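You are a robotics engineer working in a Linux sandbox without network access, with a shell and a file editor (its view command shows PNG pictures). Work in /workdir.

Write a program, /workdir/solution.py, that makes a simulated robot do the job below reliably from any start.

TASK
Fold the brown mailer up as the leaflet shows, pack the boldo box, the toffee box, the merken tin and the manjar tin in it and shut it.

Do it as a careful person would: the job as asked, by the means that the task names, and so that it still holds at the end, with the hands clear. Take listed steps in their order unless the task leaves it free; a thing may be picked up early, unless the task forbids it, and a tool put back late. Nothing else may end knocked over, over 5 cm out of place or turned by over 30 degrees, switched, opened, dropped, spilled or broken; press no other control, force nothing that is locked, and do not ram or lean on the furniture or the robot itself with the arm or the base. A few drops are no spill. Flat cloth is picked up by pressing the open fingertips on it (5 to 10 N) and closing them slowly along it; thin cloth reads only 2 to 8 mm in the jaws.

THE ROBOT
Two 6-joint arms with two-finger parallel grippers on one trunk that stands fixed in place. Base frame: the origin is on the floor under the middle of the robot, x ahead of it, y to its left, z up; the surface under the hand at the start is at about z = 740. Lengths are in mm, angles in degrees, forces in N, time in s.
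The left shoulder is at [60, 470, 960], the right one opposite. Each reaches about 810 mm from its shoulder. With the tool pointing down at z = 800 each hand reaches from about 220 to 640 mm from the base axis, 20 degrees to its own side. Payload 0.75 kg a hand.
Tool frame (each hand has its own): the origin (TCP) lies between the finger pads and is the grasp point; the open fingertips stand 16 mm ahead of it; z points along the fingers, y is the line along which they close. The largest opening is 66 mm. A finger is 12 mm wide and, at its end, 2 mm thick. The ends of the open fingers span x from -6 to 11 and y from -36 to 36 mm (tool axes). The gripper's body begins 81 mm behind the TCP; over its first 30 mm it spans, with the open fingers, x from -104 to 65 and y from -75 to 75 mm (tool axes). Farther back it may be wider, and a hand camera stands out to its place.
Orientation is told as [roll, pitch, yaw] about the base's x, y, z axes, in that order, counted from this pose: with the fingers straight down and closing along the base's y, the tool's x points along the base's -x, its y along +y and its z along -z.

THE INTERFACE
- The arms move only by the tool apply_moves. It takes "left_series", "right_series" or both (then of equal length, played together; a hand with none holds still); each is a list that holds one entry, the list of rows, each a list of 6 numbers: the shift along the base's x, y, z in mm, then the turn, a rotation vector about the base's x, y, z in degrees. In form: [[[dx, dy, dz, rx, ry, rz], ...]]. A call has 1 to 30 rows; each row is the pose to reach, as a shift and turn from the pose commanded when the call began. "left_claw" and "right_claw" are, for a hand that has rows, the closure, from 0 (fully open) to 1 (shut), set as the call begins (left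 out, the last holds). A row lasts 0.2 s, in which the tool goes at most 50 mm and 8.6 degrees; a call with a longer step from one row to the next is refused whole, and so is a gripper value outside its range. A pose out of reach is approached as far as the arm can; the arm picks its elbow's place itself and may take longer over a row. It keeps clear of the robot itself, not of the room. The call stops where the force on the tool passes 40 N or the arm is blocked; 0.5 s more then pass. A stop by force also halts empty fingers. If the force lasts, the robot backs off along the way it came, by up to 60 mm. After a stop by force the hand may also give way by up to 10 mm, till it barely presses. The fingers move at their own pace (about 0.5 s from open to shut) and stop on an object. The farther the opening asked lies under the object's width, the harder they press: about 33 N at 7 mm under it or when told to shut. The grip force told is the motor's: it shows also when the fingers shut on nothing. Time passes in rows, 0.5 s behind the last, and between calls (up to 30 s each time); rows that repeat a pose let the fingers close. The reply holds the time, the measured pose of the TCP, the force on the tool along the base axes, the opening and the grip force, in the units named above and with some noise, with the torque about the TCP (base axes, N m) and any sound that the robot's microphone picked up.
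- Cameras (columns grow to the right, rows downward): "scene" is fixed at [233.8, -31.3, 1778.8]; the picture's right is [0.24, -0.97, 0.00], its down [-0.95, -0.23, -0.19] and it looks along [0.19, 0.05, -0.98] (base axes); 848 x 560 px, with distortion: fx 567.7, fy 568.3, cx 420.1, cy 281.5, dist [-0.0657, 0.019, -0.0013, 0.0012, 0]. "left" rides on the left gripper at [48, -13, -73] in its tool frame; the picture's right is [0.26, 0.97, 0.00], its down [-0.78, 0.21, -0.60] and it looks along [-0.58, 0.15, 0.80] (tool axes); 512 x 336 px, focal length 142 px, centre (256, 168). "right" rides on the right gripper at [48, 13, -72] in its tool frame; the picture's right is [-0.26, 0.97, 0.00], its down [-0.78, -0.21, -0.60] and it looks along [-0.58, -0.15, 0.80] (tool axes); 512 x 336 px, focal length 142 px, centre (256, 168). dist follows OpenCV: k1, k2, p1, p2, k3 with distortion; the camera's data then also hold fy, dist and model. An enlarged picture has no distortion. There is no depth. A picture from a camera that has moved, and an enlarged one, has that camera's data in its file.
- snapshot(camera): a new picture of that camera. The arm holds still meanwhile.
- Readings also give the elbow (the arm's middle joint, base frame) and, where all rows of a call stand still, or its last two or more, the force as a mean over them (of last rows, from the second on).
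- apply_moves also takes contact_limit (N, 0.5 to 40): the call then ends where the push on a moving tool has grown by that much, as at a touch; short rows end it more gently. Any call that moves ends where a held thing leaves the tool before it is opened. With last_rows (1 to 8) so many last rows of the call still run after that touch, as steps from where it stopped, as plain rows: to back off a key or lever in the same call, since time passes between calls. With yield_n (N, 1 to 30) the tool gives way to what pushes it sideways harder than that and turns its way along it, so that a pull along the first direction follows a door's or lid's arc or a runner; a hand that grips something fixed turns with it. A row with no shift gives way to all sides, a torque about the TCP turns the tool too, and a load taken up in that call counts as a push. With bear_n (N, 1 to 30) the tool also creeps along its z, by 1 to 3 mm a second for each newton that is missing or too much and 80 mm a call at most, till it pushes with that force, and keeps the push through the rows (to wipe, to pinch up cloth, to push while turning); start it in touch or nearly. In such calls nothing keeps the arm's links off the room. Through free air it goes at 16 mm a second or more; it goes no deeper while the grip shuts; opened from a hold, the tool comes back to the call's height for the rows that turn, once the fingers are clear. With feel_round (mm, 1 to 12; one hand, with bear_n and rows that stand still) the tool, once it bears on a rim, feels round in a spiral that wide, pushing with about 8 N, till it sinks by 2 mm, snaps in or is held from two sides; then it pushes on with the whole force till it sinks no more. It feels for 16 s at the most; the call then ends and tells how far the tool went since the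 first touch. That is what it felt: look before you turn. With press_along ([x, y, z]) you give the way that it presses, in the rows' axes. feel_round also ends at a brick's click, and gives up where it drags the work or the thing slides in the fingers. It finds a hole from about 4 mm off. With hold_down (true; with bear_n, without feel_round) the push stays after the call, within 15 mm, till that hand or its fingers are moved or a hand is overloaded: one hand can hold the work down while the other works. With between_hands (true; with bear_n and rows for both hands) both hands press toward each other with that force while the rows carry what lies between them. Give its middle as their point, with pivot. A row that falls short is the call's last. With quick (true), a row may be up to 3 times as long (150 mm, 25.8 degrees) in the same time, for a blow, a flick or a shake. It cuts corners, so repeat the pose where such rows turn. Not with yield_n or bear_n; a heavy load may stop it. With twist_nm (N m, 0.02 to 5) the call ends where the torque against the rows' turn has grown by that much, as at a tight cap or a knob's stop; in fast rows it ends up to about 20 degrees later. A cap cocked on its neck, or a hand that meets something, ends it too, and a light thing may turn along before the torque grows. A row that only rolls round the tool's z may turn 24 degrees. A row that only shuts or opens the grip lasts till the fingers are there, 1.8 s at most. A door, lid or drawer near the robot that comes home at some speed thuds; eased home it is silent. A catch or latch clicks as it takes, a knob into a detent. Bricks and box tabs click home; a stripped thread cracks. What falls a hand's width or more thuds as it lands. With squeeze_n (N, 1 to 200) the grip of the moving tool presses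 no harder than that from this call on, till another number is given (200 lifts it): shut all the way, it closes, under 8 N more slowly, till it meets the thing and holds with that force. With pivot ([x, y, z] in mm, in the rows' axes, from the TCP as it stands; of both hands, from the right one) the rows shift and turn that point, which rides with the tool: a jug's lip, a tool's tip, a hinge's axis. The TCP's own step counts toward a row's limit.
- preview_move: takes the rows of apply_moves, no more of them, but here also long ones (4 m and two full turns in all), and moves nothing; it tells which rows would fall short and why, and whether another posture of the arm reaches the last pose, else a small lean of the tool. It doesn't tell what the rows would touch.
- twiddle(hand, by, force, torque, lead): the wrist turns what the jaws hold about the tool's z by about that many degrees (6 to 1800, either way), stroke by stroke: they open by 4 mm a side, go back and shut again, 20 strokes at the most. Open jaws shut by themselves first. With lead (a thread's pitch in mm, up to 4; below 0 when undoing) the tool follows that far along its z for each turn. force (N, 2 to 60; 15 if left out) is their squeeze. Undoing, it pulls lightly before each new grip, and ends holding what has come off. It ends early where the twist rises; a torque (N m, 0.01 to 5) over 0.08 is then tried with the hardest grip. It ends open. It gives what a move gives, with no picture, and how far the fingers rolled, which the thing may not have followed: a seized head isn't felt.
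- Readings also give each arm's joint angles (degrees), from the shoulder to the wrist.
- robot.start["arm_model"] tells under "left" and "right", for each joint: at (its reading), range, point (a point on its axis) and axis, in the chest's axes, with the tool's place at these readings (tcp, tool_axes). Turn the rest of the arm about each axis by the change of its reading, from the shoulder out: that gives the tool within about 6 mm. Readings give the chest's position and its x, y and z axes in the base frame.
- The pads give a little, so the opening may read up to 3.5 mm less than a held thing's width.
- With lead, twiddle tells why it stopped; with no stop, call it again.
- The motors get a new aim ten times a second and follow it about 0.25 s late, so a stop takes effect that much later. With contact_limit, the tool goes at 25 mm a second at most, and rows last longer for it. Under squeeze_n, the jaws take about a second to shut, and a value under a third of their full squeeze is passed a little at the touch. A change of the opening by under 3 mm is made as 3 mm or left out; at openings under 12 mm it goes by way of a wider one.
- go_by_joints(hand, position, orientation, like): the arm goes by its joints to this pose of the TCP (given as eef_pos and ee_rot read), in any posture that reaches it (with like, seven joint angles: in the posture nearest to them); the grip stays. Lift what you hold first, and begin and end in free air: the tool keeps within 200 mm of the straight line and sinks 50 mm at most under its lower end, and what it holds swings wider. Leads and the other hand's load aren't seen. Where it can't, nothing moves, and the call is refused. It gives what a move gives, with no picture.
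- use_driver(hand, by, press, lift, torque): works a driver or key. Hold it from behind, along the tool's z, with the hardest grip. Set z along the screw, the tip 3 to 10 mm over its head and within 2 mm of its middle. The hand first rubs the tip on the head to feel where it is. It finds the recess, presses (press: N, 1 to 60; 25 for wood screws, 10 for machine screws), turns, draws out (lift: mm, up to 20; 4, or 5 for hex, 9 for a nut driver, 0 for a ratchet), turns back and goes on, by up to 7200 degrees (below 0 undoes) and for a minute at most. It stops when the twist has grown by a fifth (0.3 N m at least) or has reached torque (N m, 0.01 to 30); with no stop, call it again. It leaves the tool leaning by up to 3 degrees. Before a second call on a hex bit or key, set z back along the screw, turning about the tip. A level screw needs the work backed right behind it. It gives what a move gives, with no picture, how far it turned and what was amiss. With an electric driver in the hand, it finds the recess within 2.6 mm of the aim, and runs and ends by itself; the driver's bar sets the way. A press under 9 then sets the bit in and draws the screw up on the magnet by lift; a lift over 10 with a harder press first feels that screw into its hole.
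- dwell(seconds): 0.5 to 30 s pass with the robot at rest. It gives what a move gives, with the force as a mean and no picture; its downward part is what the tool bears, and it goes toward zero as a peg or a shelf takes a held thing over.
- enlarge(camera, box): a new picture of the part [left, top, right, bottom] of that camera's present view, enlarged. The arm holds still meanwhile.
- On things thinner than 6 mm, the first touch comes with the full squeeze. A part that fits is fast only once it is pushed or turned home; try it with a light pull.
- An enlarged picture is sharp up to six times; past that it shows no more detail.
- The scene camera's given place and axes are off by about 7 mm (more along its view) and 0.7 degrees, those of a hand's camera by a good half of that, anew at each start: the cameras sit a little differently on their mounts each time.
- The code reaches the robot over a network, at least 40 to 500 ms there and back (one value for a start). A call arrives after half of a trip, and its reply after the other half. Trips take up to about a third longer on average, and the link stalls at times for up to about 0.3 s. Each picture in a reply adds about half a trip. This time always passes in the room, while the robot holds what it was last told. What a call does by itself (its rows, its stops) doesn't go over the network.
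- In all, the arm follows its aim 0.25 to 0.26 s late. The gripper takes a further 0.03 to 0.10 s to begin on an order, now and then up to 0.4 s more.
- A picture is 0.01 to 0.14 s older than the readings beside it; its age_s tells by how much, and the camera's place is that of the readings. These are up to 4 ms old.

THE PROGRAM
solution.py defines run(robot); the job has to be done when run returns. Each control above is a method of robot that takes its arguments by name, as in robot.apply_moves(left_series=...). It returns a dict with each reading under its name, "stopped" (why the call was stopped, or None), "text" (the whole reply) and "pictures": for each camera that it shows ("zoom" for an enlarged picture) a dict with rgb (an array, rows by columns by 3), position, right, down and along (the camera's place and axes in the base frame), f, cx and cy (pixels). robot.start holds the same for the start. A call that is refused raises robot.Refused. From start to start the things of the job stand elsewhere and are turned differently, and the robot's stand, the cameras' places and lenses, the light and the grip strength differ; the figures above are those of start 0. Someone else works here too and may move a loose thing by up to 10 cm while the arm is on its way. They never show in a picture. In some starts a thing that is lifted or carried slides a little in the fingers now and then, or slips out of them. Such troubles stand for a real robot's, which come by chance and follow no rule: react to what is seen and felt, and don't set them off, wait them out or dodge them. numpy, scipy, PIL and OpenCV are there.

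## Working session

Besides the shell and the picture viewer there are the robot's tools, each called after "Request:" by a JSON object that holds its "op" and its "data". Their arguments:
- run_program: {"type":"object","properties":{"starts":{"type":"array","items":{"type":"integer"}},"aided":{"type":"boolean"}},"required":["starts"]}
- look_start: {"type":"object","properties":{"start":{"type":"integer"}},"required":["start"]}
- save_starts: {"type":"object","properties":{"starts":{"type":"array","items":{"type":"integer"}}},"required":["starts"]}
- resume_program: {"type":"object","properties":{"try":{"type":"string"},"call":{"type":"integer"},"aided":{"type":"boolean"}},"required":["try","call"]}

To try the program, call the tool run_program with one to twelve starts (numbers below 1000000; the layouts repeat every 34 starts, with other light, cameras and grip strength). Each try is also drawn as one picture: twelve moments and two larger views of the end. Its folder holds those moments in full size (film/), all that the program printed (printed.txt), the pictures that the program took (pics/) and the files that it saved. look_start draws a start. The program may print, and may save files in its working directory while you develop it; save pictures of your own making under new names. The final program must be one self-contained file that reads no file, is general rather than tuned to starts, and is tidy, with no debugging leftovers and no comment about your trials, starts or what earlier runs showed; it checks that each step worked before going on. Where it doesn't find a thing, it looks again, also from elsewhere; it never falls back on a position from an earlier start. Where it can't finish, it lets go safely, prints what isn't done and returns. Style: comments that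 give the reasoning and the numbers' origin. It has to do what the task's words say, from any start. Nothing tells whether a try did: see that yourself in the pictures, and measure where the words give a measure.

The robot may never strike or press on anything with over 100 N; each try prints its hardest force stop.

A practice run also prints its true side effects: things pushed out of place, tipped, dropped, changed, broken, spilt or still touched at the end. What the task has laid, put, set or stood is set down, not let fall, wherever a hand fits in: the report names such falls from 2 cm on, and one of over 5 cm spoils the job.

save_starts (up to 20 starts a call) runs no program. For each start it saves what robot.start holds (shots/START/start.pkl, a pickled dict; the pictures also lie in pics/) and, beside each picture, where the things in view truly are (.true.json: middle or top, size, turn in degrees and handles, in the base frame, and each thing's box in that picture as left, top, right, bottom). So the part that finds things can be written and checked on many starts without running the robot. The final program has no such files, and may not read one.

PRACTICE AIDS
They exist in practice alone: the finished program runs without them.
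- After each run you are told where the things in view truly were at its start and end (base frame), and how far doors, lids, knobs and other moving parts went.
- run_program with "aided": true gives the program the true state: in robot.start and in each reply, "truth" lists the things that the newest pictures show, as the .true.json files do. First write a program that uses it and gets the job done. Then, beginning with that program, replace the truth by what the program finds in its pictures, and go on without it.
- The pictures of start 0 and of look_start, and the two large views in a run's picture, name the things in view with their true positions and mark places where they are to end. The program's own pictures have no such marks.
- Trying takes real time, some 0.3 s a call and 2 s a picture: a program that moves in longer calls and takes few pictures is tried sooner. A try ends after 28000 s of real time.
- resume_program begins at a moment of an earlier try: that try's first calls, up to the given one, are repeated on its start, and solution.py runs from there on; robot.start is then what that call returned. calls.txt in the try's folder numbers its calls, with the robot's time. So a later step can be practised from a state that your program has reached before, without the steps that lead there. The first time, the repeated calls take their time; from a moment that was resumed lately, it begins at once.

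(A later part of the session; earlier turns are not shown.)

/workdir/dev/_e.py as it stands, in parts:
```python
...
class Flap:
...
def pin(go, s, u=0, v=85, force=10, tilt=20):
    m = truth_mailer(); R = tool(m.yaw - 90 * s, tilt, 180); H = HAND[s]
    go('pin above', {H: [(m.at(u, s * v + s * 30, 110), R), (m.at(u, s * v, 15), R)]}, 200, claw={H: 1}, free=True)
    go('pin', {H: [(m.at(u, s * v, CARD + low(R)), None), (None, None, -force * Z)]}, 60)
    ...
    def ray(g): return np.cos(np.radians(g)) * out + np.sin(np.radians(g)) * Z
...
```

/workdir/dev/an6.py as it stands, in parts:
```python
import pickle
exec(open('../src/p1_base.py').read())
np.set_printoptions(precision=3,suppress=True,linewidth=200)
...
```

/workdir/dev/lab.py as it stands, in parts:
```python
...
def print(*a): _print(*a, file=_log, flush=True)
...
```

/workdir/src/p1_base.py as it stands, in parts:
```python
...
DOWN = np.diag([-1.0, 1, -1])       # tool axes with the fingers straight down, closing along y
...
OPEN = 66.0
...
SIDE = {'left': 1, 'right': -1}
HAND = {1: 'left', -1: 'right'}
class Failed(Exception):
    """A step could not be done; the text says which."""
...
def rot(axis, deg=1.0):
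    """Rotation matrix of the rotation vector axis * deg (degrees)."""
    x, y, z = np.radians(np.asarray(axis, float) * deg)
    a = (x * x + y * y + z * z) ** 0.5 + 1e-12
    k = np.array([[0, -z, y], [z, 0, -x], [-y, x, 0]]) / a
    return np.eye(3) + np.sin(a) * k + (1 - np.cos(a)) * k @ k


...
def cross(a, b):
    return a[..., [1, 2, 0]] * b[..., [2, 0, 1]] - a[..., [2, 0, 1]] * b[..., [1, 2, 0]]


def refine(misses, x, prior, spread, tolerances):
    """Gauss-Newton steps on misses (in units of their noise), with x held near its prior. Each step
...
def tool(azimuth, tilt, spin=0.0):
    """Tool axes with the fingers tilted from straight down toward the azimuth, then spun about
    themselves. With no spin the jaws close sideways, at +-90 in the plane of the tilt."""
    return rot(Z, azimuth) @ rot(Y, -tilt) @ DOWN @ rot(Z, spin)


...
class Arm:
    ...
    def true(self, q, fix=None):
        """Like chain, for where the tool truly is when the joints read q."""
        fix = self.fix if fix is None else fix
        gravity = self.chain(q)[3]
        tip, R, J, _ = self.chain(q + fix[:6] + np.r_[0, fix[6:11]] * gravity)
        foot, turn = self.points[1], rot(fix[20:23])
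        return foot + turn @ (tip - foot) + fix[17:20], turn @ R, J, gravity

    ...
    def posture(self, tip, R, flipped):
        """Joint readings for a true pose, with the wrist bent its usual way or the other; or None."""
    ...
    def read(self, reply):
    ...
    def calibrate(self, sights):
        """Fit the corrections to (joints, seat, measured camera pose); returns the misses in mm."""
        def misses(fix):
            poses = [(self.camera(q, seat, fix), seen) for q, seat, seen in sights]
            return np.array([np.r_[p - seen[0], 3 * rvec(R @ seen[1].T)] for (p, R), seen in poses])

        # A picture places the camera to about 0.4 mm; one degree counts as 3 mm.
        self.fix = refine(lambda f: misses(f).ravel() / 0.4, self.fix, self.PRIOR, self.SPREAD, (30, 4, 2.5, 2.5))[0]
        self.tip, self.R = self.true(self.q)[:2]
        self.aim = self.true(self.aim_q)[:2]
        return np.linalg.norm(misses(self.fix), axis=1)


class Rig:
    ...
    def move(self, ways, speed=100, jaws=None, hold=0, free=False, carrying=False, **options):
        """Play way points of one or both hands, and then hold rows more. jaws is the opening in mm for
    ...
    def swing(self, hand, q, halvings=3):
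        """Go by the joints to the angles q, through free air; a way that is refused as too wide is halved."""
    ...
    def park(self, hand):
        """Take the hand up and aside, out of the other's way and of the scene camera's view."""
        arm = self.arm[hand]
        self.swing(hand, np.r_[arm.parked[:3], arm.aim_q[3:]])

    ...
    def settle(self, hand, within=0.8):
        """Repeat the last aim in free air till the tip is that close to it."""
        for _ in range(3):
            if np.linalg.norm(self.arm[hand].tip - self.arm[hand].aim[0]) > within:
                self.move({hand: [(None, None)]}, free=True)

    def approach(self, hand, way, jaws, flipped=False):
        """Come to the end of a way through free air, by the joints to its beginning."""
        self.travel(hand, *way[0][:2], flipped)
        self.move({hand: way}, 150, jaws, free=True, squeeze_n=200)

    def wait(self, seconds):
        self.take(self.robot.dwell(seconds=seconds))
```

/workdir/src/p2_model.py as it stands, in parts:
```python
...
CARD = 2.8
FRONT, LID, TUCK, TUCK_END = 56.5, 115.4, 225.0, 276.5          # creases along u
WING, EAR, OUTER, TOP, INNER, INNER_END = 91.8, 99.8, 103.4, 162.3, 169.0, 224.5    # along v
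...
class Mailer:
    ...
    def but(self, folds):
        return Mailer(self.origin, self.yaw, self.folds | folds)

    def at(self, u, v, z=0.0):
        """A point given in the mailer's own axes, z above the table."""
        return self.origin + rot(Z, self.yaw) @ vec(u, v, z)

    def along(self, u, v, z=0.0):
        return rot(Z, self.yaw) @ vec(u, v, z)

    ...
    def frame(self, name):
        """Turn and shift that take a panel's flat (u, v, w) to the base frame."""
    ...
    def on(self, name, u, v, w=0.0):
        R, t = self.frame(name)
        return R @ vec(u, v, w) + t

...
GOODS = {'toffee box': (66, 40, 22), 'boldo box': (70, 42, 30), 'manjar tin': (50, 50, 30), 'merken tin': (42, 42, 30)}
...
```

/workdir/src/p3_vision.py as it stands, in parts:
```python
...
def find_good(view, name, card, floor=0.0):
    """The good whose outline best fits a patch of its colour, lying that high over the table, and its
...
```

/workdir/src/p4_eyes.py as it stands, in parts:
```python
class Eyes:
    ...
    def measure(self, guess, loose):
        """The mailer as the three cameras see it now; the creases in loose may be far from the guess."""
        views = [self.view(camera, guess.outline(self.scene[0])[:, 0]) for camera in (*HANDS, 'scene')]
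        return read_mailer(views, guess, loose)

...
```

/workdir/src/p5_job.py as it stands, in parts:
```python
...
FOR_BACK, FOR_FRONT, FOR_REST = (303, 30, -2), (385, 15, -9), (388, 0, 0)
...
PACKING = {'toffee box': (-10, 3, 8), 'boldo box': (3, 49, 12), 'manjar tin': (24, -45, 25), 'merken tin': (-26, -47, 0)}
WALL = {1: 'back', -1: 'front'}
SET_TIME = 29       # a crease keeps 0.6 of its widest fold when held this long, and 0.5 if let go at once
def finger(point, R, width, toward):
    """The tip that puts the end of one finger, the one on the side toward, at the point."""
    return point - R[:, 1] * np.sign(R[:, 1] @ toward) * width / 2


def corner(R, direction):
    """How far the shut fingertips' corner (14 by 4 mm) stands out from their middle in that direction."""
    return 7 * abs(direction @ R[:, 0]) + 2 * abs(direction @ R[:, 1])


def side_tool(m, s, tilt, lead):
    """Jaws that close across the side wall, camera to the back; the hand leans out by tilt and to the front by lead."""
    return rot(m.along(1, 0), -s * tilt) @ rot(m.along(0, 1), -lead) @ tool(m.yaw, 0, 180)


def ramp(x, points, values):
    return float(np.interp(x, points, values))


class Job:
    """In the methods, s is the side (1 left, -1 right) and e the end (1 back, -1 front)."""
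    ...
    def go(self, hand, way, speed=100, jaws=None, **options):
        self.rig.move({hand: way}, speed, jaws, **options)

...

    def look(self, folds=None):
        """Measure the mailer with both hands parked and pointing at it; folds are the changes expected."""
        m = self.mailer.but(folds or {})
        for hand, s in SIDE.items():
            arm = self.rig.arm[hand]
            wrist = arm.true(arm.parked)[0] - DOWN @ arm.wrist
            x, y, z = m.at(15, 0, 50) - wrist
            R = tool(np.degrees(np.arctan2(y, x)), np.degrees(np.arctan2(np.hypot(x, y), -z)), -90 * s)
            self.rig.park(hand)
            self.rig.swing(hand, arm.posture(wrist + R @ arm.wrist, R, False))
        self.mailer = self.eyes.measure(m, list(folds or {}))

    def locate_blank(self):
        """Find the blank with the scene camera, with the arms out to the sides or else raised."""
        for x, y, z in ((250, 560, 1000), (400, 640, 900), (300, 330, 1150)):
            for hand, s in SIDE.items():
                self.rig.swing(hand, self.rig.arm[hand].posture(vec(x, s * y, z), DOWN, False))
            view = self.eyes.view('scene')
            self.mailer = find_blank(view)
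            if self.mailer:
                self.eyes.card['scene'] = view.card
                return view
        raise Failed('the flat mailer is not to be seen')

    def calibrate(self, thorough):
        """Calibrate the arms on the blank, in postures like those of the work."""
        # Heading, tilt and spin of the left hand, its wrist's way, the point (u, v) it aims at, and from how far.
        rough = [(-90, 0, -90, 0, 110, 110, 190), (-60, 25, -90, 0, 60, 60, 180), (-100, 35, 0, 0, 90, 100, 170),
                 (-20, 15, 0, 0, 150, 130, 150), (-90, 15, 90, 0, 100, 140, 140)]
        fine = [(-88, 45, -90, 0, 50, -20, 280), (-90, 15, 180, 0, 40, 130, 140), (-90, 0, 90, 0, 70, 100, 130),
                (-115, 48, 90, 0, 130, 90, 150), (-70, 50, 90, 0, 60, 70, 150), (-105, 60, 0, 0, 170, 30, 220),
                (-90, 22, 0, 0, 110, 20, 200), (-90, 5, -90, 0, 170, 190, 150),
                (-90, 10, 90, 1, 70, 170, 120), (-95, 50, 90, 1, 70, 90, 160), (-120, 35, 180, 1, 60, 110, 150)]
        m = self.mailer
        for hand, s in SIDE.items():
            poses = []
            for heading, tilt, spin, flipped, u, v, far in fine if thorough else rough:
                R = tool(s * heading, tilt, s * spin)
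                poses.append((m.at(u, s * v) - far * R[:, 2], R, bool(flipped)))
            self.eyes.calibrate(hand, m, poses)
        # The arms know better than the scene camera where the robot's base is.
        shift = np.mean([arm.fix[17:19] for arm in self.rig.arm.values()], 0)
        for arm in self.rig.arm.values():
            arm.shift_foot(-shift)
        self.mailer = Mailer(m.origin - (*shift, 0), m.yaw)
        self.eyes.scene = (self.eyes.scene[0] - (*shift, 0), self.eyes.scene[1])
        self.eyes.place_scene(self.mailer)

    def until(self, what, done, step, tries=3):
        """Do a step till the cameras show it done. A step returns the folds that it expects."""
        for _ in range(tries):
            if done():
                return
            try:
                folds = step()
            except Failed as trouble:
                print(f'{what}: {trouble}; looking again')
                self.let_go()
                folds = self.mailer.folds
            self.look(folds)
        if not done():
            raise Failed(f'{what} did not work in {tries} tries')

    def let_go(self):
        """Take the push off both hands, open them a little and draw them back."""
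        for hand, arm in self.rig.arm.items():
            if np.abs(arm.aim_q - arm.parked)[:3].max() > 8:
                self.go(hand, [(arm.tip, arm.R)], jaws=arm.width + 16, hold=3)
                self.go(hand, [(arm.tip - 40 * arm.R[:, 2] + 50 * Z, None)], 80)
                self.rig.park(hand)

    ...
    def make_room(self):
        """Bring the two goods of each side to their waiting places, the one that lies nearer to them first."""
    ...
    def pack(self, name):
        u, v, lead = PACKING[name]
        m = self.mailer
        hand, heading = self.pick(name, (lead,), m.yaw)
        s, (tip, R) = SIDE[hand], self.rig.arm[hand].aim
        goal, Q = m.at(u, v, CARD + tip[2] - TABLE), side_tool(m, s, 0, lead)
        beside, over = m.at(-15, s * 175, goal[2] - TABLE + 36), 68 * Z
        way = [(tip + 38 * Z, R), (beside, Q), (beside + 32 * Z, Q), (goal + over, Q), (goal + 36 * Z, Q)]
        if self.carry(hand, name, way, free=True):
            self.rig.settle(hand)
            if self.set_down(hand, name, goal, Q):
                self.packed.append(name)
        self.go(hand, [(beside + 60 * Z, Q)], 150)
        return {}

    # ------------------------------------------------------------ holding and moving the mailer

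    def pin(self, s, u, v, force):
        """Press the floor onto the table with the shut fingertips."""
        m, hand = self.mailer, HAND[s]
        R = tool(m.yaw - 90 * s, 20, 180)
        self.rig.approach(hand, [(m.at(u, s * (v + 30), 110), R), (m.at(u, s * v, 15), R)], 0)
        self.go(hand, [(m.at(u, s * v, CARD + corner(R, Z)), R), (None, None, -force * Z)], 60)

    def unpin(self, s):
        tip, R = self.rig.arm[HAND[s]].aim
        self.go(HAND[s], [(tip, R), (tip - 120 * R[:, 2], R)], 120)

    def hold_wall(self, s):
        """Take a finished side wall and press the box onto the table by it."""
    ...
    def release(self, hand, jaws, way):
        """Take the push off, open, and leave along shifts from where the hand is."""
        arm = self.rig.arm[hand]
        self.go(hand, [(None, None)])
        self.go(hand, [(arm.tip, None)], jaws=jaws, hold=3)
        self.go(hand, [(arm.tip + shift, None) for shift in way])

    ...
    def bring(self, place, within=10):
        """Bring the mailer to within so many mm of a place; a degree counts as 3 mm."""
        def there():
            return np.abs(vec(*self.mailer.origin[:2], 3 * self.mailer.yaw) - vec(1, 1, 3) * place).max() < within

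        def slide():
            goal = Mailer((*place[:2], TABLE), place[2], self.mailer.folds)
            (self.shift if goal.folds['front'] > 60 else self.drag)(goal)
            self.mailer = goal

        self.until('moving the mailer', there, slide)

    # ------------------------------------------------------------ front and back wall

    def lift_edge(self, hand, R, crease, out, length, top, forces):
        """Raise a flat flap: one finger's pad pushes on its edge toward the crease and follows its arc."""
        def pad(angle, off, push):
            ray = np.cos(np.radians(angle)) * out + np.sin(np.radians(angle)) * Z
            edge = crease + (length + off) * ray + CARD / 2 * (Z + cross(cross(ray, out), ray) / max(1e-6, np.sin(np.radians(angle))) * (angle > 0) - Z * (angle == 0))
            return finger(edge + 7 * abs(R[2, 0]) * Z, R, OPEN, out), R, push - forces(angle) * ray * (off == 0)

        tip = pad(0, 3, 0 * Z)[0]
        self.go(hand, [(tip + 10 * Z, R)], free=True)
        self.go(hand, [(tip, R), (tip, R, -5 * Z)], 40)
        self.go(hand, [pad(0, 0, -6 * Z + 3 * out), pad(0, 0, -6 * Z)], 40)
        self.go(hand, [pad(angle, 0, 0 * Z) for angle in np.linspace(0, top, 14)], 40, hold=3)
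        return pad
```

```bash
cd /workdir; ls runs/088_start23 runs/088_start23/pics | head -40; tail -5 runs/088_start23/calls.txt | cut -c1-200; df -h /workdir | tail -1; grep -h "heard" runs/*/log.txt | sed 's/^ *!\[[0-9]*\]//' | sort | uniq -c | sort -rn | head; cat runs/088_start23/pics/$(ls runs/088_start23/pics | grep zoom.json | head -1) | tr -d ' \n' | cut -c1-600; python3 -c "
import json;print([ (t['name'],list(t.keys())) for t in json.load(open('shots/0/pics/000_scene.true.json'))][:30])" | cut -c1-2500
```

```text
runs/088_start23:
calls.txt
film
film.png
log.txt
marks.pkl
pics
printed.txt
solution.py

runs/088_start23/pics:
619_scene.json
619_scene.png
620_scene.json
620_scene.png
628_scene.json
628_scene.png
636_scene.json
636_scene.png
638_scene.json
638_scene.png
640_scene.json
640_scene.png
642_scene.json
642_scene.png
644_scene.json
644_scene.png
646_scene.json
646_scene.png
650_scene.json
650_scene.png
652_scene.json
652_scene.png
655_scene.json
655_scene.png
659_scene.json
659_scene.png
660_zoom.json
660_zoom.png
662_scene.json
591 1341.0 s snapshot
592 1341.5 s enlarge
593 1372.5 s dwell
594 1372.9 s snapshot
595 1374.1 s apply_moves
/dev/vda        252G  2.4G   79G   3% /
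      2  heard: click, click
{"position":[13.9,-29.6,2075.6],"right":[0.2549,-0.967,0.0],"down":[-0.9205,-0.2426,-0.3064],"along":[0.2963,0.0781,-0.9519],"f":2495.7,"cx":290.7,"cy":243.2,"age_s":0.042}Traceback (most recent call last):
  File "<string>", line 2, in <module>
    import json;print([ (t['name'],list(t.keys())) for t in json.load(open('shots/0/pics/000_scene.true.json'))][:30])
                         ~^^^^^^^^
TypeError: string indices must be integers, not 'str'
```

```bash
cd /workdir; python3 - <<'EOF'
import re
p=open('src/p1_base.py').read()
p=p.replace('''        self.fix = refine(lambda f: misses(f).ravel() / 0.4, self.fix, self.PRIOR, self.SPREAD, (30, 4, 2.5, 2.5))[0]
        self.tip, self.R = self.true(self.q)[:2]
        self.aim = self.true(self.aim_q)[:2]
        return np.linalg.norm(misses(self.fix), axis=1)
''','''        self.correct(refine(lambda f: misses(f).ravel() / 0.4, self.fix, self.PRIOR, self.SPREAD, (30, 4, 2.5, 2.5))[0])
        return np.linalg.norm(misses(self.fix), axis=1)

    def correct(self, fix):
        self.fix = fix
        self.tip, self.R = self.true(self.q)[:2]
        self.aim = self.true(self.aim_q)[:2]
''')
open('src/p1_base.py','w').write(p)
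j=open('src/p5_job.py').read()
j=j.replace("            arm.shift_foot(-shift)\n","            arm.correct(arm.fix - np.r_[np.zeros(17), shift, np.zeros(4)])\n")
# look / until
a=j.index('    def look(self'); b=j.index('    def locate_blank')
j=j[:a]+'''    def look(self, folds=None, busy=None):
        """Measure the mailer, with the hands that aren't busy parked and pointing at it. folds are
        the changes that are expected."""
        m = self.mailer.but(folds or {})
        for hand, s in SIDE.items():
            if hand != busy:
                arm = self.rig.arm[hand]
                wrist = arm.true(arm.parked)[0] - DOWN @ arm.wrist
                x, y, z = m.at(15, 0, 50) - wrist
                R = tool(np.degrees(np.arctan2(y, x)), np.degrees(np.arctan2(np.hypot(x, y), -z)), -90 * s)
                self.rig.park(hand)
                self.rig.swing(hand, arm.posture(wrist + R @ arm.wrist, R, False))
        self.mailer = self.eyes.measure(m, list(folds or {}))

'''+j[b:]
a=j.index('    def until(self'); b=j.index('    def let_go')
j=j[:a]+'''    def until(self, what, done, step, folds, tries=3):
        """Do a step till the cameras show it done; folds are the changes expected of it."""
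        for _ in range(tries):
            if done():
                return
            try:
                step()
            except Failed as trouble:
                print(f'{what}: {trouble}; looking again')
                self.let_go()
            self.look(folds)
        if not done():
            raise Failed(f'{what} did not work in {tries} tries')

    def fold(self, name, least, step, folds):
        self.until(f'folding the {name}', lambda: self.mailer.folds[name] > least, step, folds)

'''+j[b:]
j=j.replace("        self.go(hand, [(beside + 60 * Z, Q)], 150)\n        return {}\n","        self.go(hand, [(beside + 60 * Z, Q)], 150)\n")
j=j.replace("self.until('moving the mailer', there, slide)","self.until('moving the mailer', there, slide, {})")
a=j.index('    # ------------------------------------------------------------ front and back wall')
j=j[:a]+'''    # ------------------------------------------------------------ front and back wall

    def lift_edge(self, hand, R, flipped, crease, out, length, top, forces):
        """Crease a flat flap: one finger's pad pushes on its edge toward the crease and follows its arc."""
        def pad(angle, force=0, off=0):
            point = crease + (length + off) * ray(out, angle) - CARD / 2 * ray(out, angle + 90)
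            return finger(point, R, OPEN, out), R, -force * ray(out, angle)

        beside, edge = pad(0, 0, 3)[0], pad(0)[0]
        self.rig.approach(hand, [(beside + 90 * Z, R), (beside + 40 * Z, R)], OPEN, flipped)
        self.go(hand, [(beside + 10 * Z, R)], free=True)
        self.go(hand, [(beside, R), (beside, R, -5 * Z), (edge, R, -6 * Z - 5 * out)], 40, hold=2)
        self.go(hand, [(edge, R, -6 * Z - forces[0] * out)], 40, hold=1)
        self.go(hand, [pad(a, ramp(a, (25, top), forces)) for a in np.linspace(0, top, 14)], 40, hold=3)
        self.go(hand, [pad(0.75 * top, 0.6 * forces[1]), pad(0.5 * top, 0, 3), pad(0.38 * top, 0, 13)], 50)

    def lift_ear(self, e):
        """Give the left ear of a flat wall a slope, so that the jaws can take it."""
        m = self.mailer
        self.pin(-1, 70 if e > 0 else -50, 60, 14)
        self.lift_edge('left', tool(m.yaw - 90, 8, -90), False, m.at(80 * e, EAR, CARD / 2), m.along(0, 1), 51.2, 53, (7, 7))
        self.go('left', [(self.rig.arm['left'].aim[0] + 70 * Z, None)])
        self.unpin(-1)

    def tilt_wall(self, e):
        """Take the sloping ear by its two edges and roll the wall up by it, as far as the table lets the
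        hand lean. The other hand then pins the floor, which the lid's weight would tip up."""
        m, arm, out, ear = self.mailer, self.rig.arm['left'], self.mailer.along(e, 0), f'left {WALL[e]} ear'
        lean, spin, v, top = (-5, 90, 124, 58) if e > 0 else (25, -90, 120, 54)
        R, crease, start = rot(m.along(1, 0), -lean) @ tool(m.yaw, 0, spin), m.at(e * FRONT, v, CARD / 2), m.folds[WALL[e]]
        near, far = ((m.on(ear, e * u, v) - crease) @ out for u in (59.5, 111))

        def pose(roll, force=0, back=0):
            turn = rot(cross(out, Z), roll)
            return crease + turn @ ((near + far) / 2 * out + (CARD / 2 + 7 * abs(R[2, 0])) * Z - back * R[:, 2]), turn @ R, -force * Z

        self.rig.approach('left', [pose(0, 0, 90)], far - near + 14)
        self.go('left', [pose(0, 0, 10)], 80, free=True)
        self.go('left', [pose(0, 0, 1)], 40)
        self.go('left', [pose(0, 0, 1)], 40, far - near - 14, hold=5, squeeze_n=20)
        if abs(arm.width - far + near) > 6:
            raise Failed('the jaws missed the ear')
        self.go('left', [pose(roll, 10) for roll in np.r_[0:10:2.5, np.linspace(10, top, 5)]], 60)
        self.pin(-1, *((15, 85) if e > 0 else (-25, 70)), 10)
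        self.rig.wait(15)
        rest = 0.55 * (start + top) - start + 8
        self.go('left', [pose(roll, 10) for roll in np.linspace(top, rest, 5)], 60)
        self.go('left', [pose(rest, 4)], 60, arm.width + 7, hold=3)
        self.go('left', [pose(rest, 0, 12)], 60)
        self.go('left', [pose(rest, 0, 70), (pose(rest, 0, 70)[0] + 30 * Z, R)])

    def raise_wall(self, e):
        """With the wall tilted, one finger gets under the ear. The jaws take its faces and bend the
        wall to 140 degrees, so that it springs back to about upright."""
        self.tilt_wall(e)
        self.look({WALL[e]: 25}, 'right')
        m, arm = self.mailer, self.rig.arm['left']
        if m.folds[WALL[e]] < 15:
            raise Failed('the wall stayed flat')
        lean, v = (33, 131) if e > 0 else (37, 128)
        R = rot(m.along(1, 0), -lean) @ tool(m.yaw, 0, 90 * e)

        def pose(angle, force=0, back=0):
            turn = rot(m.along(0, -e), angle - 90)
            return m.at(e * FRONT, v, CARD / 2) + turn @ (36 * Z - back * R[:, 2]), turn @ R, -force * Z

        self.rig.approach('left', [pose(70, 0, 110), pose(55, 0, 70)], OPEN, e > 0)
        self.go('left', [pose(51, 0, 35)], 60, free=True)
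        self.go('left', [pose(49, 0, 10), pose(47)], 40)
        self.go('left', [pose(49)], 25, 30, hold=4)
        self.go('left', [pose(51)], 25, 0, hold=6)
        self.go('left', [pose(57, 6)], 40)
        self.unpin(-1)
        self.rig.park('right')
        self.go('left', [pose(angle, 6) for angle in np.linspace(57, 141, 13)], 60)
        self.rig.wait(SET_TIME)
        self.go('left', [pose(angle, 6) for angle in np.linspace(141, 84, 8)] + [pose(84)], 60)
        self.go('left', [pose(82)], 60, 36, hold=3)
        self.go('left', [pose(82, 0, 50), (pose(82, 0, 110)[0] + m.along(0, 30), None)])

    # ------------------------------------------------------------ ears and wings

    def sweep(self, hand, pose, start):
        """Push a flap in to 145 degrees with the shut fingertips; pose(angle, off, back, returning)
        is theirs, off from the card and drawn back by so many mm."""
        self.rig.approach(hand, [pose(start, 10, 100), pose(start, 10, 45)], 0)
        self.go(hand, [pose(start, 8)], 60, free=True)
        self.go(hand, [pose(angle) for angle in np.linspace(start, 145, 13)], 50)
        self.rig.wait(SET_TIME)
        self.go(hand, [pose(angle, 0, 0, True) for angle in np.linspace(145, 85, 6)] + [pose(75, 4, back, True) for back in (0, 100)], 120)

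    def push_ear(self, s, e):
        """The push comes low on the ear, where it does not lay the wall over; the wall rights itself under it."""
        m, wall, ear = self.mailer, WALL[e], f'{HAND[s]} {WALL[e]} ear'
        start = m.folds[ear]

        def pose(angle, off=0, back=0, returning=False):
            k = m.but({ear: angle, wall: ramp(angle, (start, start + 25), (m.folds[wall], 88))})
            outside = -k.frame(ear)[0][:, 2]
            R = tool(m.yaw - s * (90 + e * ramp(angle, (0, 140), (25, -20) if e > 0 else (10, 0))), 48, 90 * s)
            height = 13 if returning else ramp(angle, (80, 135), (24, 16))
            return k.on(ear, e * (FRONT + height), s * (EAR + 37), -CARD / 2) + outside * (corner(R, outside) + off) - back * R[:, 2], R

        self.sweep(HAND[s], pose, start)

    def push_ears(self, s):
        self.pin(-s, -12, 10, 14, 25)
        for e in WALL:
            if self.mailer.folds[f'{HAND[s]} {WALL[e]} ear'] < 68:
                self.push_ear(s, e)
        self.unpin(-s)

    def push_wing(self, s):
        m, wing = self.mailer, f'{HAND[s]} wing'

        def pose(angle, off=0, back=0, returning=False):
            k = m.but({wing: angle})
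            outside = -k.frame(wing)[0][:, 2]
            R = tool(m.yaw - s * (90 + ramp(angle, (0, 140), (22, -15))), 62)
            return k.on(wing, 178, s * (WING + 37), -CARD / 2) + outside * (corner(R, outside) + off) - back * R[:, 2], R

        self.hold_tuck(-s)
        self.sweep(HAND[s], pose, m.folds[wing])
        back, out = -self.rig.arm[HAND[-s]].R[:, 2], m.along(0, -s)
        self.release(HAND[-s], 36, [15 * back + 50 * out, 20 * back + 130 * out])

    # ------------------------------------------------------------ side walls

    def hold_box(self, s):
        """Hold the box with the hand of side s: by its wall if that is finished, else on the floor."""
        if s in self.latched:
            self.hold_wall(s)
        else:
            self.pin(s, -10, 38, 14, 22)

    def free_box(self, s):
        if s in self.latched:
            self.release(HAND[s], 30, [100 * Z])
        else:
            self.unpin(s)

    def crease_top(self, s):
        """Bend the inner wall over to 150 degrees while the outer wall lies flat. Once the wall is up,
        no finger could start these creases."""
        m, hand, out = self.mailer, HAND[s], self.mailer.along(0, s)
        crease, length = m.at(-15, s * TOP, CARD / 2), INNER_END - TOP

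        def pose(angle, back=0):
            under = max(angle, 69)
            tip = crease + length * ray(out, angle) - ramp(angle, (70, 150), (21, 10)) * ray(out, under) - 3 * ray(out, under + 90)
            return tip + back * out, side_tool(m, s, ramp(angle, (70, 150), (44, 25)), 0)

        self.hold_box(-s)
        self.lift_edge(hand, side_tool(m, s, 12, -4), True, crease, out, length, 65, (8, 3))
        self.go(hand, [(pose(24, 45)[0] + 25 * Z, pose(24)[1]), pose(24, 20)], 80, 0, free=True)
        self.go(hand, [pose(angle) for angle in np.linspace(24, 150, 19)], 50)
        self.rig.wait(10)
        self.go(hand, [pose(angle) for angle in np.linspace(150, 75, 7)] + [pose(75, 25), (pose(75, 45)[0] + 50 * Z, None)], 80)

    def crease_outer(self, s):
        """Slide one finger under the raised crease and bend the outer wall up, to leave it sloping."""
        m, hand, out, outer = self.mailer, HAND[s], self.mailer.along(0, s), f'{HAND[s]} outer'

        def pad(point, tilt=52):
            R = tool(m.yaw - 90 * s, tilt, 90 * s)
            return finger(point, R, 44, out), R

        def arc(angle, off=0):
            return pad(m.but({outer: angle}).on(outer, -14, s * (TOP - 5), -CARD / 2 - off), ramp(angle, (45, 88), (52, 35)))

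        edge = m.at(-14, s * TOP, 4)
        self.rig.approach(hand, [pad(edge + 45 * out + 90 * Z), pad(edge + 42 * out + 30 * Z)], 44, True)
        self.go(hand, [pad(edge + 40 * out + 2 * Z)], free=True)
        self.go(hand, [pad(edge + 3 * out)] + [arc(angle) for angle in np.linspace(10, 88, 15)], 40)
        self.rig.wait(8)
        self.go(hand, [arc(angle) for angle in np.linspace(84, 40, 8)] + [arc(38, 5)], 60)
        self.go(hand, [(arc(38, 5)[0] + 35 * out + 10 * Z, None), (arc(38, 5)[0] + 50 * out + 70 * Z, None)])

    def crease_side(self, s):
        if self.mailer.folds[f'{HAND[s]} top'] + self.mailer.folds[f'{HAND[s]} inner'] < 60:
            self.crease_top(s)
        else:
            self.hold_box(-s)
        self.crease_outer(s)
        self.free_box(-s)

    def right_walls(self, s):
        """Press on both ears of one side: that holds the box and draws the front and back walls upright."""
        m, hand = self.mailer, HAND[s]
        R = tool(m.yaw - 90 * s, 46)

        def pose(share, up=0, force=0):
            k = m.but({wall: m.folds[wall] + share * (95 - m.folds[wall]) for wall in WALL.values()})
            a, b = (k.on(f'{hand} {wall} ear', e * 107, s * (EAR + 34)) for e, wall in WALL.items())
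            tip = (a + b) / 2 + up * Z + 6 * R[:, 2] + 9.3 * R[:, 0] * np.sign(R[2, 0])
            return (tip, R, -force * Z), np.linalg.norm(a - b) - 2

        self.rig.approach(hand, [pose(0, 70)[0], pose(0, 12)[0]], pose(0)[1])
        self.go(hand, [pose(0)[0], pose(0, 0, 14)[0]], 40)
        for share in (1 / 3, 2 / 3, 1):
            way, jaws = pose(share, 0, 14)
            self.go(hand, [way], 40, jaws, hold=3)

    def insist(self, hand, way, along, within, **options):
        """Follow a way, then push harder along one direction, 16 N at most, till the tip is at its end."""
        arm = self.rig.arm[hand]
        self.go(hand, way, 40, **options)
        for _ in range(3):
            miss = along * (along @ (arm.aim[0] - arm.tip))
            if np.linalg.norm(miss) > within:
                push = arm.push + miss       # the arm gives by about 1 mm per N
                self.go(hand, [(None, None, push * min(1, 16 / np.linalg.norm(push)))], 40)

    def latch(self, s):
        """One finger stands the outer wall up, the other rolls the inner wall down over the ears; the
        jaws shut on both and push till the two tabs have clicked."""
        m, hand, out, outer = self.mailer, HAND[s], self.mailer.along(0, s), f'{HAND[s]} outer'
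        arm, start, clicks = self.rig.arm[hand], m.folds[outer], self.rig.clicks

        def pad(point, tilt, width, push=0 * Z):
            R = side_tool(m, s, tilt, -16)
            return finger(point, R, width, out), R, push

        def arc(angle, depth=16, off=0):
            point = m.but({outer: angle}).on(outer, -35, s * (TOP - depth), -CARD / 2 - off)
            return pad(point, ramp(angle, (45, 88), (52, 35)), 44, -ramp(angle, (start, 85), (0, 3)) * out)

        def down(depth):
            return m.at(-35, s * (OUTER + CARD / 2 + ramp(depth, (20, 40), (1, 0))), CARD / 2 + TOP - OUTER - depth)

        (self.hold_wall if self.latched else self.right_walls)(-s)
        tip, R, _ = arc(start, 0, 8)
        self.rig.approach(hand, [(tip + 30 * out + 70 * Z, R), (tip + 20 * out + 5 * Z, R)], 44, True)
        self.go(hand, [arc(start, 0, 6), arc(start, 17, 4)], 40)
        self.insist(hand, [arc(angle) for angle in np.linspace(start, 89, 8)], out, 1.5)
        self.insist(hand, [pad(down(20), 8, 44, out * (out @ arm.push))], out, 0.8)
        self.go(hand, [pad(down(34), 3, 40)], 40, 40, hold=2)
        self.insist(hand, [pad(down(46), -1, 34)], Z, 2, jaws=34, hold=2)
        self.go(hand, [pad(down(46), -1, 24)], 40, 24, hold=3)
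        self.go(hand, [pad(down(46), -1, 9)], 40, 0, hold=16)
        for force in (12, 18, 24, 28):
            if self.rig.clicks < clicks + 2:
                self.go(hand, [(None, None, -force * Z)], 40, hold=10)
        self.go(hand, [(arm.tip, arm.R)], 40, arm.width + 16, hold=3)
        self.go(hand, [(arm.tip + 60 * Z, side_tool(m, s, 2, -16)), (arm.tip + m.along(-20, 20 * s, 100), side_tool(m, s, 15, -16))], 60)
        if self.latched:
            self.free_box(-s)
        else:
            other = self.rig.arm[HAND[-s]]
            self.go(HAND[-s], [(other.tip, other.R), (other.tip - 25 * out + 12 * Z, None), (other.tip - 90 * out + 60 * Z, None)], 60)
        if self.rig.clicks >= clicks + 2:
            self.latched.append(s)

    # ------------------------------------------------------------ the lid

    def on_tuck(self, s, folds, back=0):
        """The pose in which the hand of side s has the tuck by its faces, near the crease."""
        k = self.mailer.but(folds)
        R = rot(k.along(0, -1), k.folds['back'] + k.folds['lid'] + k.folds['tuck'] - 90) @ tool(k.yaw - 90 * s, 17)
        return k.on('tuck', TUCK + 14, s * 35) - back * R[:, 2], R

    def hold_tuck(self, s):
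        hand, out, (tip, R) = HAND[s], self.mailer.along(0, s), self.on_tuck(s, {})
        self.rig.approach(hand, [(tip - 20 * R[:, 2] + 130 * out, R), (tip - 12 * R[:, 2] + 75 * out, R)], 36)
        self.go(hand, [(tip, R)], 80, free=True)
        self.rig.settle(hand)
        self.go(hand, [(tip, R)], jaws=0, hold=4)
        self.go(hand, [(tip, R, -8 * Z)])

    def bend_tuck(self):
        """Crease the tuck, then bring the lid forward by it, so that it is left leaning over the box."""
        def pose(lid, tuck, force):
            return *self.on_tuck(1, {'lid': lid, 'tuck': tuck}), -force * Z

        m = self.mailer
        self.hold_tuck(1)
        self.go('left', [pose(m.folds['lid'], tuck, 8) for tuck in np.linspace(m.folds['tuck'], 105, 13)], 60)
        self.rig.wait(10)
        self.go('left', [pose(lid, 105 - lid * 54 / 42, 10) for lid in np.linspace(m.folds['lid'], 42, 10)], 50)
        self.rig.wait(10)
        self.go('left', [pose(lid, 51, 5) for lid in np.linspace(42, 25, 4)], 50)
        back = -55 * self.rig.arm['left'].R[:, 2]
        self.release('left', 36, [back, back + m.along(0, 130)])

    def shut(self):
        """The right hand straddles the lid's front crease: one finger bends the tuck in while the other
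        brings the lid down. The left hand stops the box from behind."""
        m, backward = self.mailer, self.mailer.along(1, 0)
        lid0, tuck0 = m.folds['lid'], m.folds['tuck']

        def axes(pitch):
            return rot(m.along(0, -1), pitch) @ tool(m.yaw + 90, 22)

        def straddle(lid, tuck, pitch=None, off=0):
            k = m.but({'lid': lid, 'tuck': tuck})
            outside, upside = (-k.frame(name)[0][:, 2] for name in ('tuck', 'lid'))
            point = k.on('tuck', TUCK + 30, 8, -CARD / 2) + off * outside
            if pitch is None:       # so that the rear finger lies on the lid
                pitch = lid - 90 + np.degrees(np.arcsin((k.on('lid', TUCK, 8, -CARD / 2 - 2.5) - point) @ upside / 52))
            R = axes(pitch)
            # The creases resist with 5 N mm per degree till they yield, the tuck's at 230 N mm.
            on_tuck = min(5 * (tuck - tuck0), 230) / 30
            on_lid = max(0, min(5.5 * (lid - lid0), 2.7 * lid) - on_tuck * (30 + (TUCK - LID) * np.cos(np.radians(tuck)))) / 58
            return finger(point + 7 * abs(outside @ R[:, 0]) * outside, R, 52, -backward), R, -on_tuck * outside - on_lid * upside

        def press(lid, force, reach, pitch, up=0):
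            R = axes(pitch)
            return finger(m.but({'lid': lid}).on('lid', LID + reach, 8, -CARD / 2) + (2.5 + up) * Z, R, OPEN, backward), R, -force * Z

        tip, R, _ = straddle(lid0, tuck0, 0, 10)
        self.rig.approach('right', [(tip + m.along(-20, -70, 25), R), (tip, R)], 52)
        self.rig.settle('right')
        self.go('right', [straddle(lid0 + share * (46 - lid0), tuck0 + 15 * share, 0) for share in np.linspace(0, 1, 5)], 40)
        stop, Q = m.at(FRONT + 12.4, 30, 48), rot(m.along(0, 1), 13) @ tool(m.yaw - 90, 35, -90)
        away = stop + m.along(20, 100, 110)
        self.rig.approach('left', [(away, Q), (stop + 12 * backward, Q)], 0)
        self.rig.settle('left')
        self.go('left', [(stop, Q)], 30)
        for steps in (((46, tuck0 + 22, -4), (46, 90, -8)), ((47, 100), (50, 114)), ((56, 114), (61, 114)), ((69, 107),)):
            way = [straddle(*step) for step in steps]
            self.rig.move({'right': way, 'left': [(stop, Q, -max(0, push @ backward - 1.5) * backward) for _, _, push in way]}, 30)
        self.rig.move({'right': [press(73, 4, 58, 8)], 'left': [(stop, Q)]}, 30, OPEN)
        self.go('left', [(stop + 8 * backward, None), (away, None)])
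        self.rig.park('left')
        self.go('right', [press(82, 5, 62, 0), press(90, 8, 66, -8), press(90, 15, 66, -8)], 30)
        self.rig.wait(30)
        self.go('right', [press(90, 0, 66, -8), press(90, 0, 66, -8, 80), (press(90, 0, 66, -8, 110)[0] + m.along(0, -120), None)], 60)

    # ------------------------------------------------------------ all of it

    def prepare(self):
        view = self.locate_blank()
        for name in GOODS:
            found, miss = find_good(view, name, view.card)
            if miss < 3.5:
                self.goods[name] = found
        self.calibrate(False)
        self.make_room()
        self.look()
        self.bring(FOR_BACK)
        self.calibrate(True)
        self.look()

    def end_wall(self, e):
        self.bring(FOR_BACK if e > 0 else FOR_FRONT)
        self.fold(f'left {WALL[e]} ear', 12, lambda: self.lift_ear(e), {f'left {WALL[e]} ear': 22})
        self.fold(WALL[e], 62, lambda: self.raise_wall(e), {WALL[e]: 77, f'left {WALL[e]} ear': 20})

    def ears(self, s):
        self.bring(FOR_REST, 15)
        names = [f'{HAND[s]} {wall} ear' for wall in WALL.values()]
        self.until(f'folding the {HAND[s]} ears', lambda: min(self.mailer.folds[name] for name in names) > 68,
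                   lambda: self.push_ears(s), dict.fromkeys(names, 83) | dict.fromkeys(WALL.values(), 74))

    def side_wall(self, s):
        outer, top, inner = (f'{HAND[s]} {name}' for name in ('outer', 'top', 'inner'))
        self.fold(outer, 22, lambda: self.crease_side(s), {outer: 35, top: 95, inner: 4})
        self.until(f'latching the {HAND[s]} wall', lambda: s in self.latched, lambda: self.latch(s),
                   {outer: 90, top: 80, inner: 99} | dict.fromkeys(WALL.values(), 89))

    def steps(self):
        yield 'making room', self.prepare
        for e, wall in WALL.items():
            yield f'the {wall} wall', lambda: self.end_wall(e)
        for s, hand in HAND.items():
            yield f'the {hand} ears', lambda: self.ears(s)
        for s, hand in HAND.items():
            yield f'the {hand} wall', lambda: self.side_wall(s)
        for name in PACKING:
            yield f'packing the {name}', lambda: self.until(f'packing the {name}', lambda: name in self.packed, lambda: self.pack(name), {})
        for s, hand in HAND.items():
            yield f'the {hand} wing', lambda: self.fold(f'{hand} wing', 70, lambda: self.push_wing(s), {f'{hand} wing': 88})
        yield 'the tuck', lambda: self.fold('tuck', 40, self.bend_tuck, {'tuck': 55, 'lid': 23})
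        yield 'shutting the lid', lambda: self.fold('lid', 86, self.shut, {'lid': 91, 'tuck': 90})


def run(robot):
    job = Job(robot)
    for what, step in job.steps():
        try:
            step()
        except (Failed, robot.Refused) as trouble:
            print(f'Not done: {what}, and all after it ({trouble}).')
            try:
                job.let_go()
            except (Failed, robot.Refused):
                print('The hands could not be drawn back.')
            return
    print('The mailer is folded, packed and shut.')
'''
j=j.replace('''def corner(R''','''def ray(out, angle):
    """The direction that rises by the angle from the level direction out."""
    return np.cos(np.radians(angle)) * out + np.sin(np.radians(angle)) * Z


def corner(R''')
j=j.replace('''    def pin(self, s, u, v, force):''','''    def pin(self, s, u, v, force, tilt=20):''').replace("R = tool(m.yaw - 90 * s, 20, 180)\n        self.rig.approach(hand, [(m.at(u, s * (v + 30)","R = tool(m.yaw - 90 * s, tilt, 180)\n        self.rig.approach(hand, [(m.at(u, s * (v + 30)")
open('src/p5_job.py','w').write(j)
EOF
cat dev/t2.py; python3 -c "
import json;d=json.load(open('shots/0/pics/000_scene.true.json'));print(d.keys() if isinstance(d,dict) else '');
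for t in (d['things'] if 'things' in d else list(d.values())[0]): print(t)" | cut -c1-260 | head -30
```

```text
exec(open('t1.py').read().split("if __name__")[0])
import json
def truth(n):
    T=json.load(open(f'../shots/{n}/pics/000_scene.true.json')); T=T if isinstance(T,list) else T.get('things',T); return {t['name']:t for t in T}
if __name__=='__main__':
  for n in range(36):
    t=time.time(); v=View(start(n)['pictures']['scene']); m=find_blank(v); T=truth(n)['brown mailer']
    print(n, m and (np.round(m.origin[:2]-T['centre'][:2]), round(m.yaw-T['yaw']-90,1)), '%.1f'%(time.time()-t), end=' | ')
dict_keys(['time_s', 'things'])
{'name': 'brown mailer', 'centre': [347.0, 40.0, 741.0], 'size': [206.0, 113.0, 3.0], 'yaw': -126.0, 'tilt': 0, 'foot_top_z': [740.0, 743.0], 'box': [337, 263, 457, 389]}
{'name': 'boldo box', 'centre': [343.0, 378.0, 755.0], 'size': [70.0, 42.0, 30.0], 'yaw': 150.0, 'tilt': 0, 'foot_top_z': [740.0, 770.0], 'box': [193, 262, 241, 307]}
{'name': 'brown mailer inside', 'top': [350.0, 38.0, 743.0], 'size': [162.0, 86.0], 'yaw': -126.0}
{'name': 'toffee box', 'centre': [577.0, 122.0, 751.0], 'size': [66.0, 40.0, 22.0], 'yaw': 4.0, 'tilt': 0, 'foot_top_z': [740.0, 762.0], 'box': [369, 177, 395, 216]}
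{'name': 'merken tin', 'centre': [473.0, -253.0, 755.0], 'size': [42.0, 42.0, 30.0], 'yaw': -121.0, 'tilt': 0, 'foot_top_z': [740.0, 770.0], 'box': [555, 280, 582, 305]}
{'name': 'manjar tin', 'centre': [618.0, -209.0, 755.0], 'size': [50.0, 50.0, 30.0], 'yaw': 127.0, 'tilt': 0, 'foot_top_z': [740.0, 770.0], 'box': [543, 199, 574, 229]}
{'name': 'brown mailer right back ear', 'centre': [341.0, -111.0, 741.0], 'handles': [[326.0, -124.0, 741.0]], 'moves': 'turns', 'axis': [-0.81, 0.59, 0.0], 'pivot': [357.0, -92.0, 741.0], 'now': 0.0, 'shut_open': [90.0, 0.0], 'box': [458, 334, 490, 366]}
{'name': 'brown mailer right outer wall', 'centre': [268.0, -67.0, 741.0], 'moves': 'turns', 'axis': [-0.81, 0.59, 0.0], 'pivot': [285.0, -43.0, 741.0], 'now': -0.0, 'shut_open': [90.0, 0.0], 'box': [409, 348, 477, 416]}
{'name': 'brown mailer right wall top', 'centre': [248.0, -94.0, 741.0], 'moves': 'turns', 'axis': [-0.81, 0.59, 0.0], 'pivot': [250.0, -91.0, 741.0], 'now': 0.0, 'shut_open': [90.0, 0.0], 'box': [432, 374, 480, 416]}
{'name': 'brown mailer right lid wing', 'centre': [417.0, -153.0, 741.0], 'handles': [[415.0, -176.0, 741.0]], 'moves': 'turns', 'axis': [-0.81, 0.59, 0.0], 'pivot': [428.0, -134.0, 741.0], 'now': 0.0, 'shut_open': [90.0, 0.0]}
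{'name': 'brown mailer right inner wall', 'centre': [229.0, -120.0, 741.0], 'handles': [[217.0, -137.0, 741.0]], 'moves': 'turns', 'axis': [-0.81, 0.59, 0.0], 'pivot': [246.0, -96.0, 741.0], 'now': 0.0, 'shut_open': [90.0, 0.0], 'box': [435, 377, 499, 439]}
{'name': 'brown mailer back wall', 'centre': [416.0, -11.0, 741.0], 'moves': 'turns', 'axis': [-0.59, -0.81, 0.0], 'pivot': [392.0, 7.0, 741.0], 'now': -0.0, 'shut_open': [90.0, 0.0], 'box': [385, 245, 480, 341]}
{'name': 'brown mailer left front ear', 'centre': [352.0, 191.0, 741.0], 'handles': [[367.0, 204.0, 741.0]], 'moves': 'turns', 'axis': [0.81, -0.59, 0.0], 'pivot': [336.0, 172.0, 741.0], 'now': -0.0, 'shut_open': [90.0, 0.0], 'box': [303, 285, 336, 324]}
{'name': 'brown mailer lid', 'centre': [484.0, -61.0, 741.0], 'moves': 'turns', 'axis': [-0.59, -0.81, 0.0], 'pivot': [440.0, -28.0, 741.0], 'now': -0.0, 'shut_open': [90.0, 0.0], 'box': [412, 211, 504, 322]}
{'name': 'brown mailer right front ear', 'centre': [204.0, -10.0, 741.0], 'handles': [[196.0, -28.0, 741.0]], 'moves': 'turns', 'axis': [-0.81, 0.59, 0.0], 'pivot': [218.0, 11.0, 741.0], 'now': -0.0, 'shut_open': [90.0, 0.0], 'box': [384, 389, 424, 426]}
{'name': 'brown mailer left outer wall', 'centre': [425.0, 147.0, 741.0], 'moves': 'turns', 'axis': [0.81, -0.59, 0.0], 'pivot': [408.0, 123.0, 741.0], 'now': -0.0, 'shut_open': [90.0, 0.0], 'box': [315, 239, 383, 302]}
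```

```bash
cd /workdir/dev; mkdir -p old; mv e[0-9]*.py an*.py _*.py old/ ; cp harness.py old/harness_old.py; cp dry.py old/dry_old.py
python3 - <<'EOF'
import json,numpy as np,collections
A=collections.defaultdict(list)
for n in range(36):
    T={t['name']:t for t in json.load(open(f'../shots/{n}/pics/000_scene.true.json'))['things']}
    if 'brown mailer' not in T: continue
    m=T['brown mailer']; a=np.radians(m['yaw']+90); R=np.array([[np.cos(a),np.sin(a)],[-np.sin(a),np.cos(a)]])
    for k,t in T.items():
        if 'now' in t: A[k].append(R@(np.array(t['centre'][:2])-m['centre'][:2]))
for k,v in A.items(): print(k,np.round(np.mean(v,0),1),len(v))
print(set(k for n in range(36) for k in [t['name'] for t in json.load(open(f'../shots/{n}/pics/000_scene.true.json'))['things']] if 'mailer' not in k))
EOF
```

```text
brown mailer right back ear [  84.7 -125. ] 27
brown mailer right outer wall [-1.000e-01 -1.329e+02] 32
brown mailer right wall top [ 1.00e-01 -1.66e+02] 33
brown mailer right lid wing [ 171.4 -113.5] 20
brown mailer right inner wall [  -0.  -198.2] 28
brown mailer back wall [86.2  0. ] 25
brown mailer left front ear [-84.7 124.7] 21
brown mailer lid [170.5  -0. ] 16
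brown mailer right front ear [ -84.9 -124.8] 21
brown mailer left outer wall [-1.000e-01  1.329e+02] 27
brown mailer left wall top [-1.000e-01  1.658e+02] 28
brown mailer left back ear [ 84.9 124.9] 24
brown mailer left inner wall [ -0. 198.] 26
brown mailer left lid wing [171.3 113.6] 17
brown mailer tuck flap [251.3   1. ] 6
brown mailer front wall [-85.7   0.1] 9
{'toffee box', 'manjar tin', 'boldo box', 'merken tin'}
```

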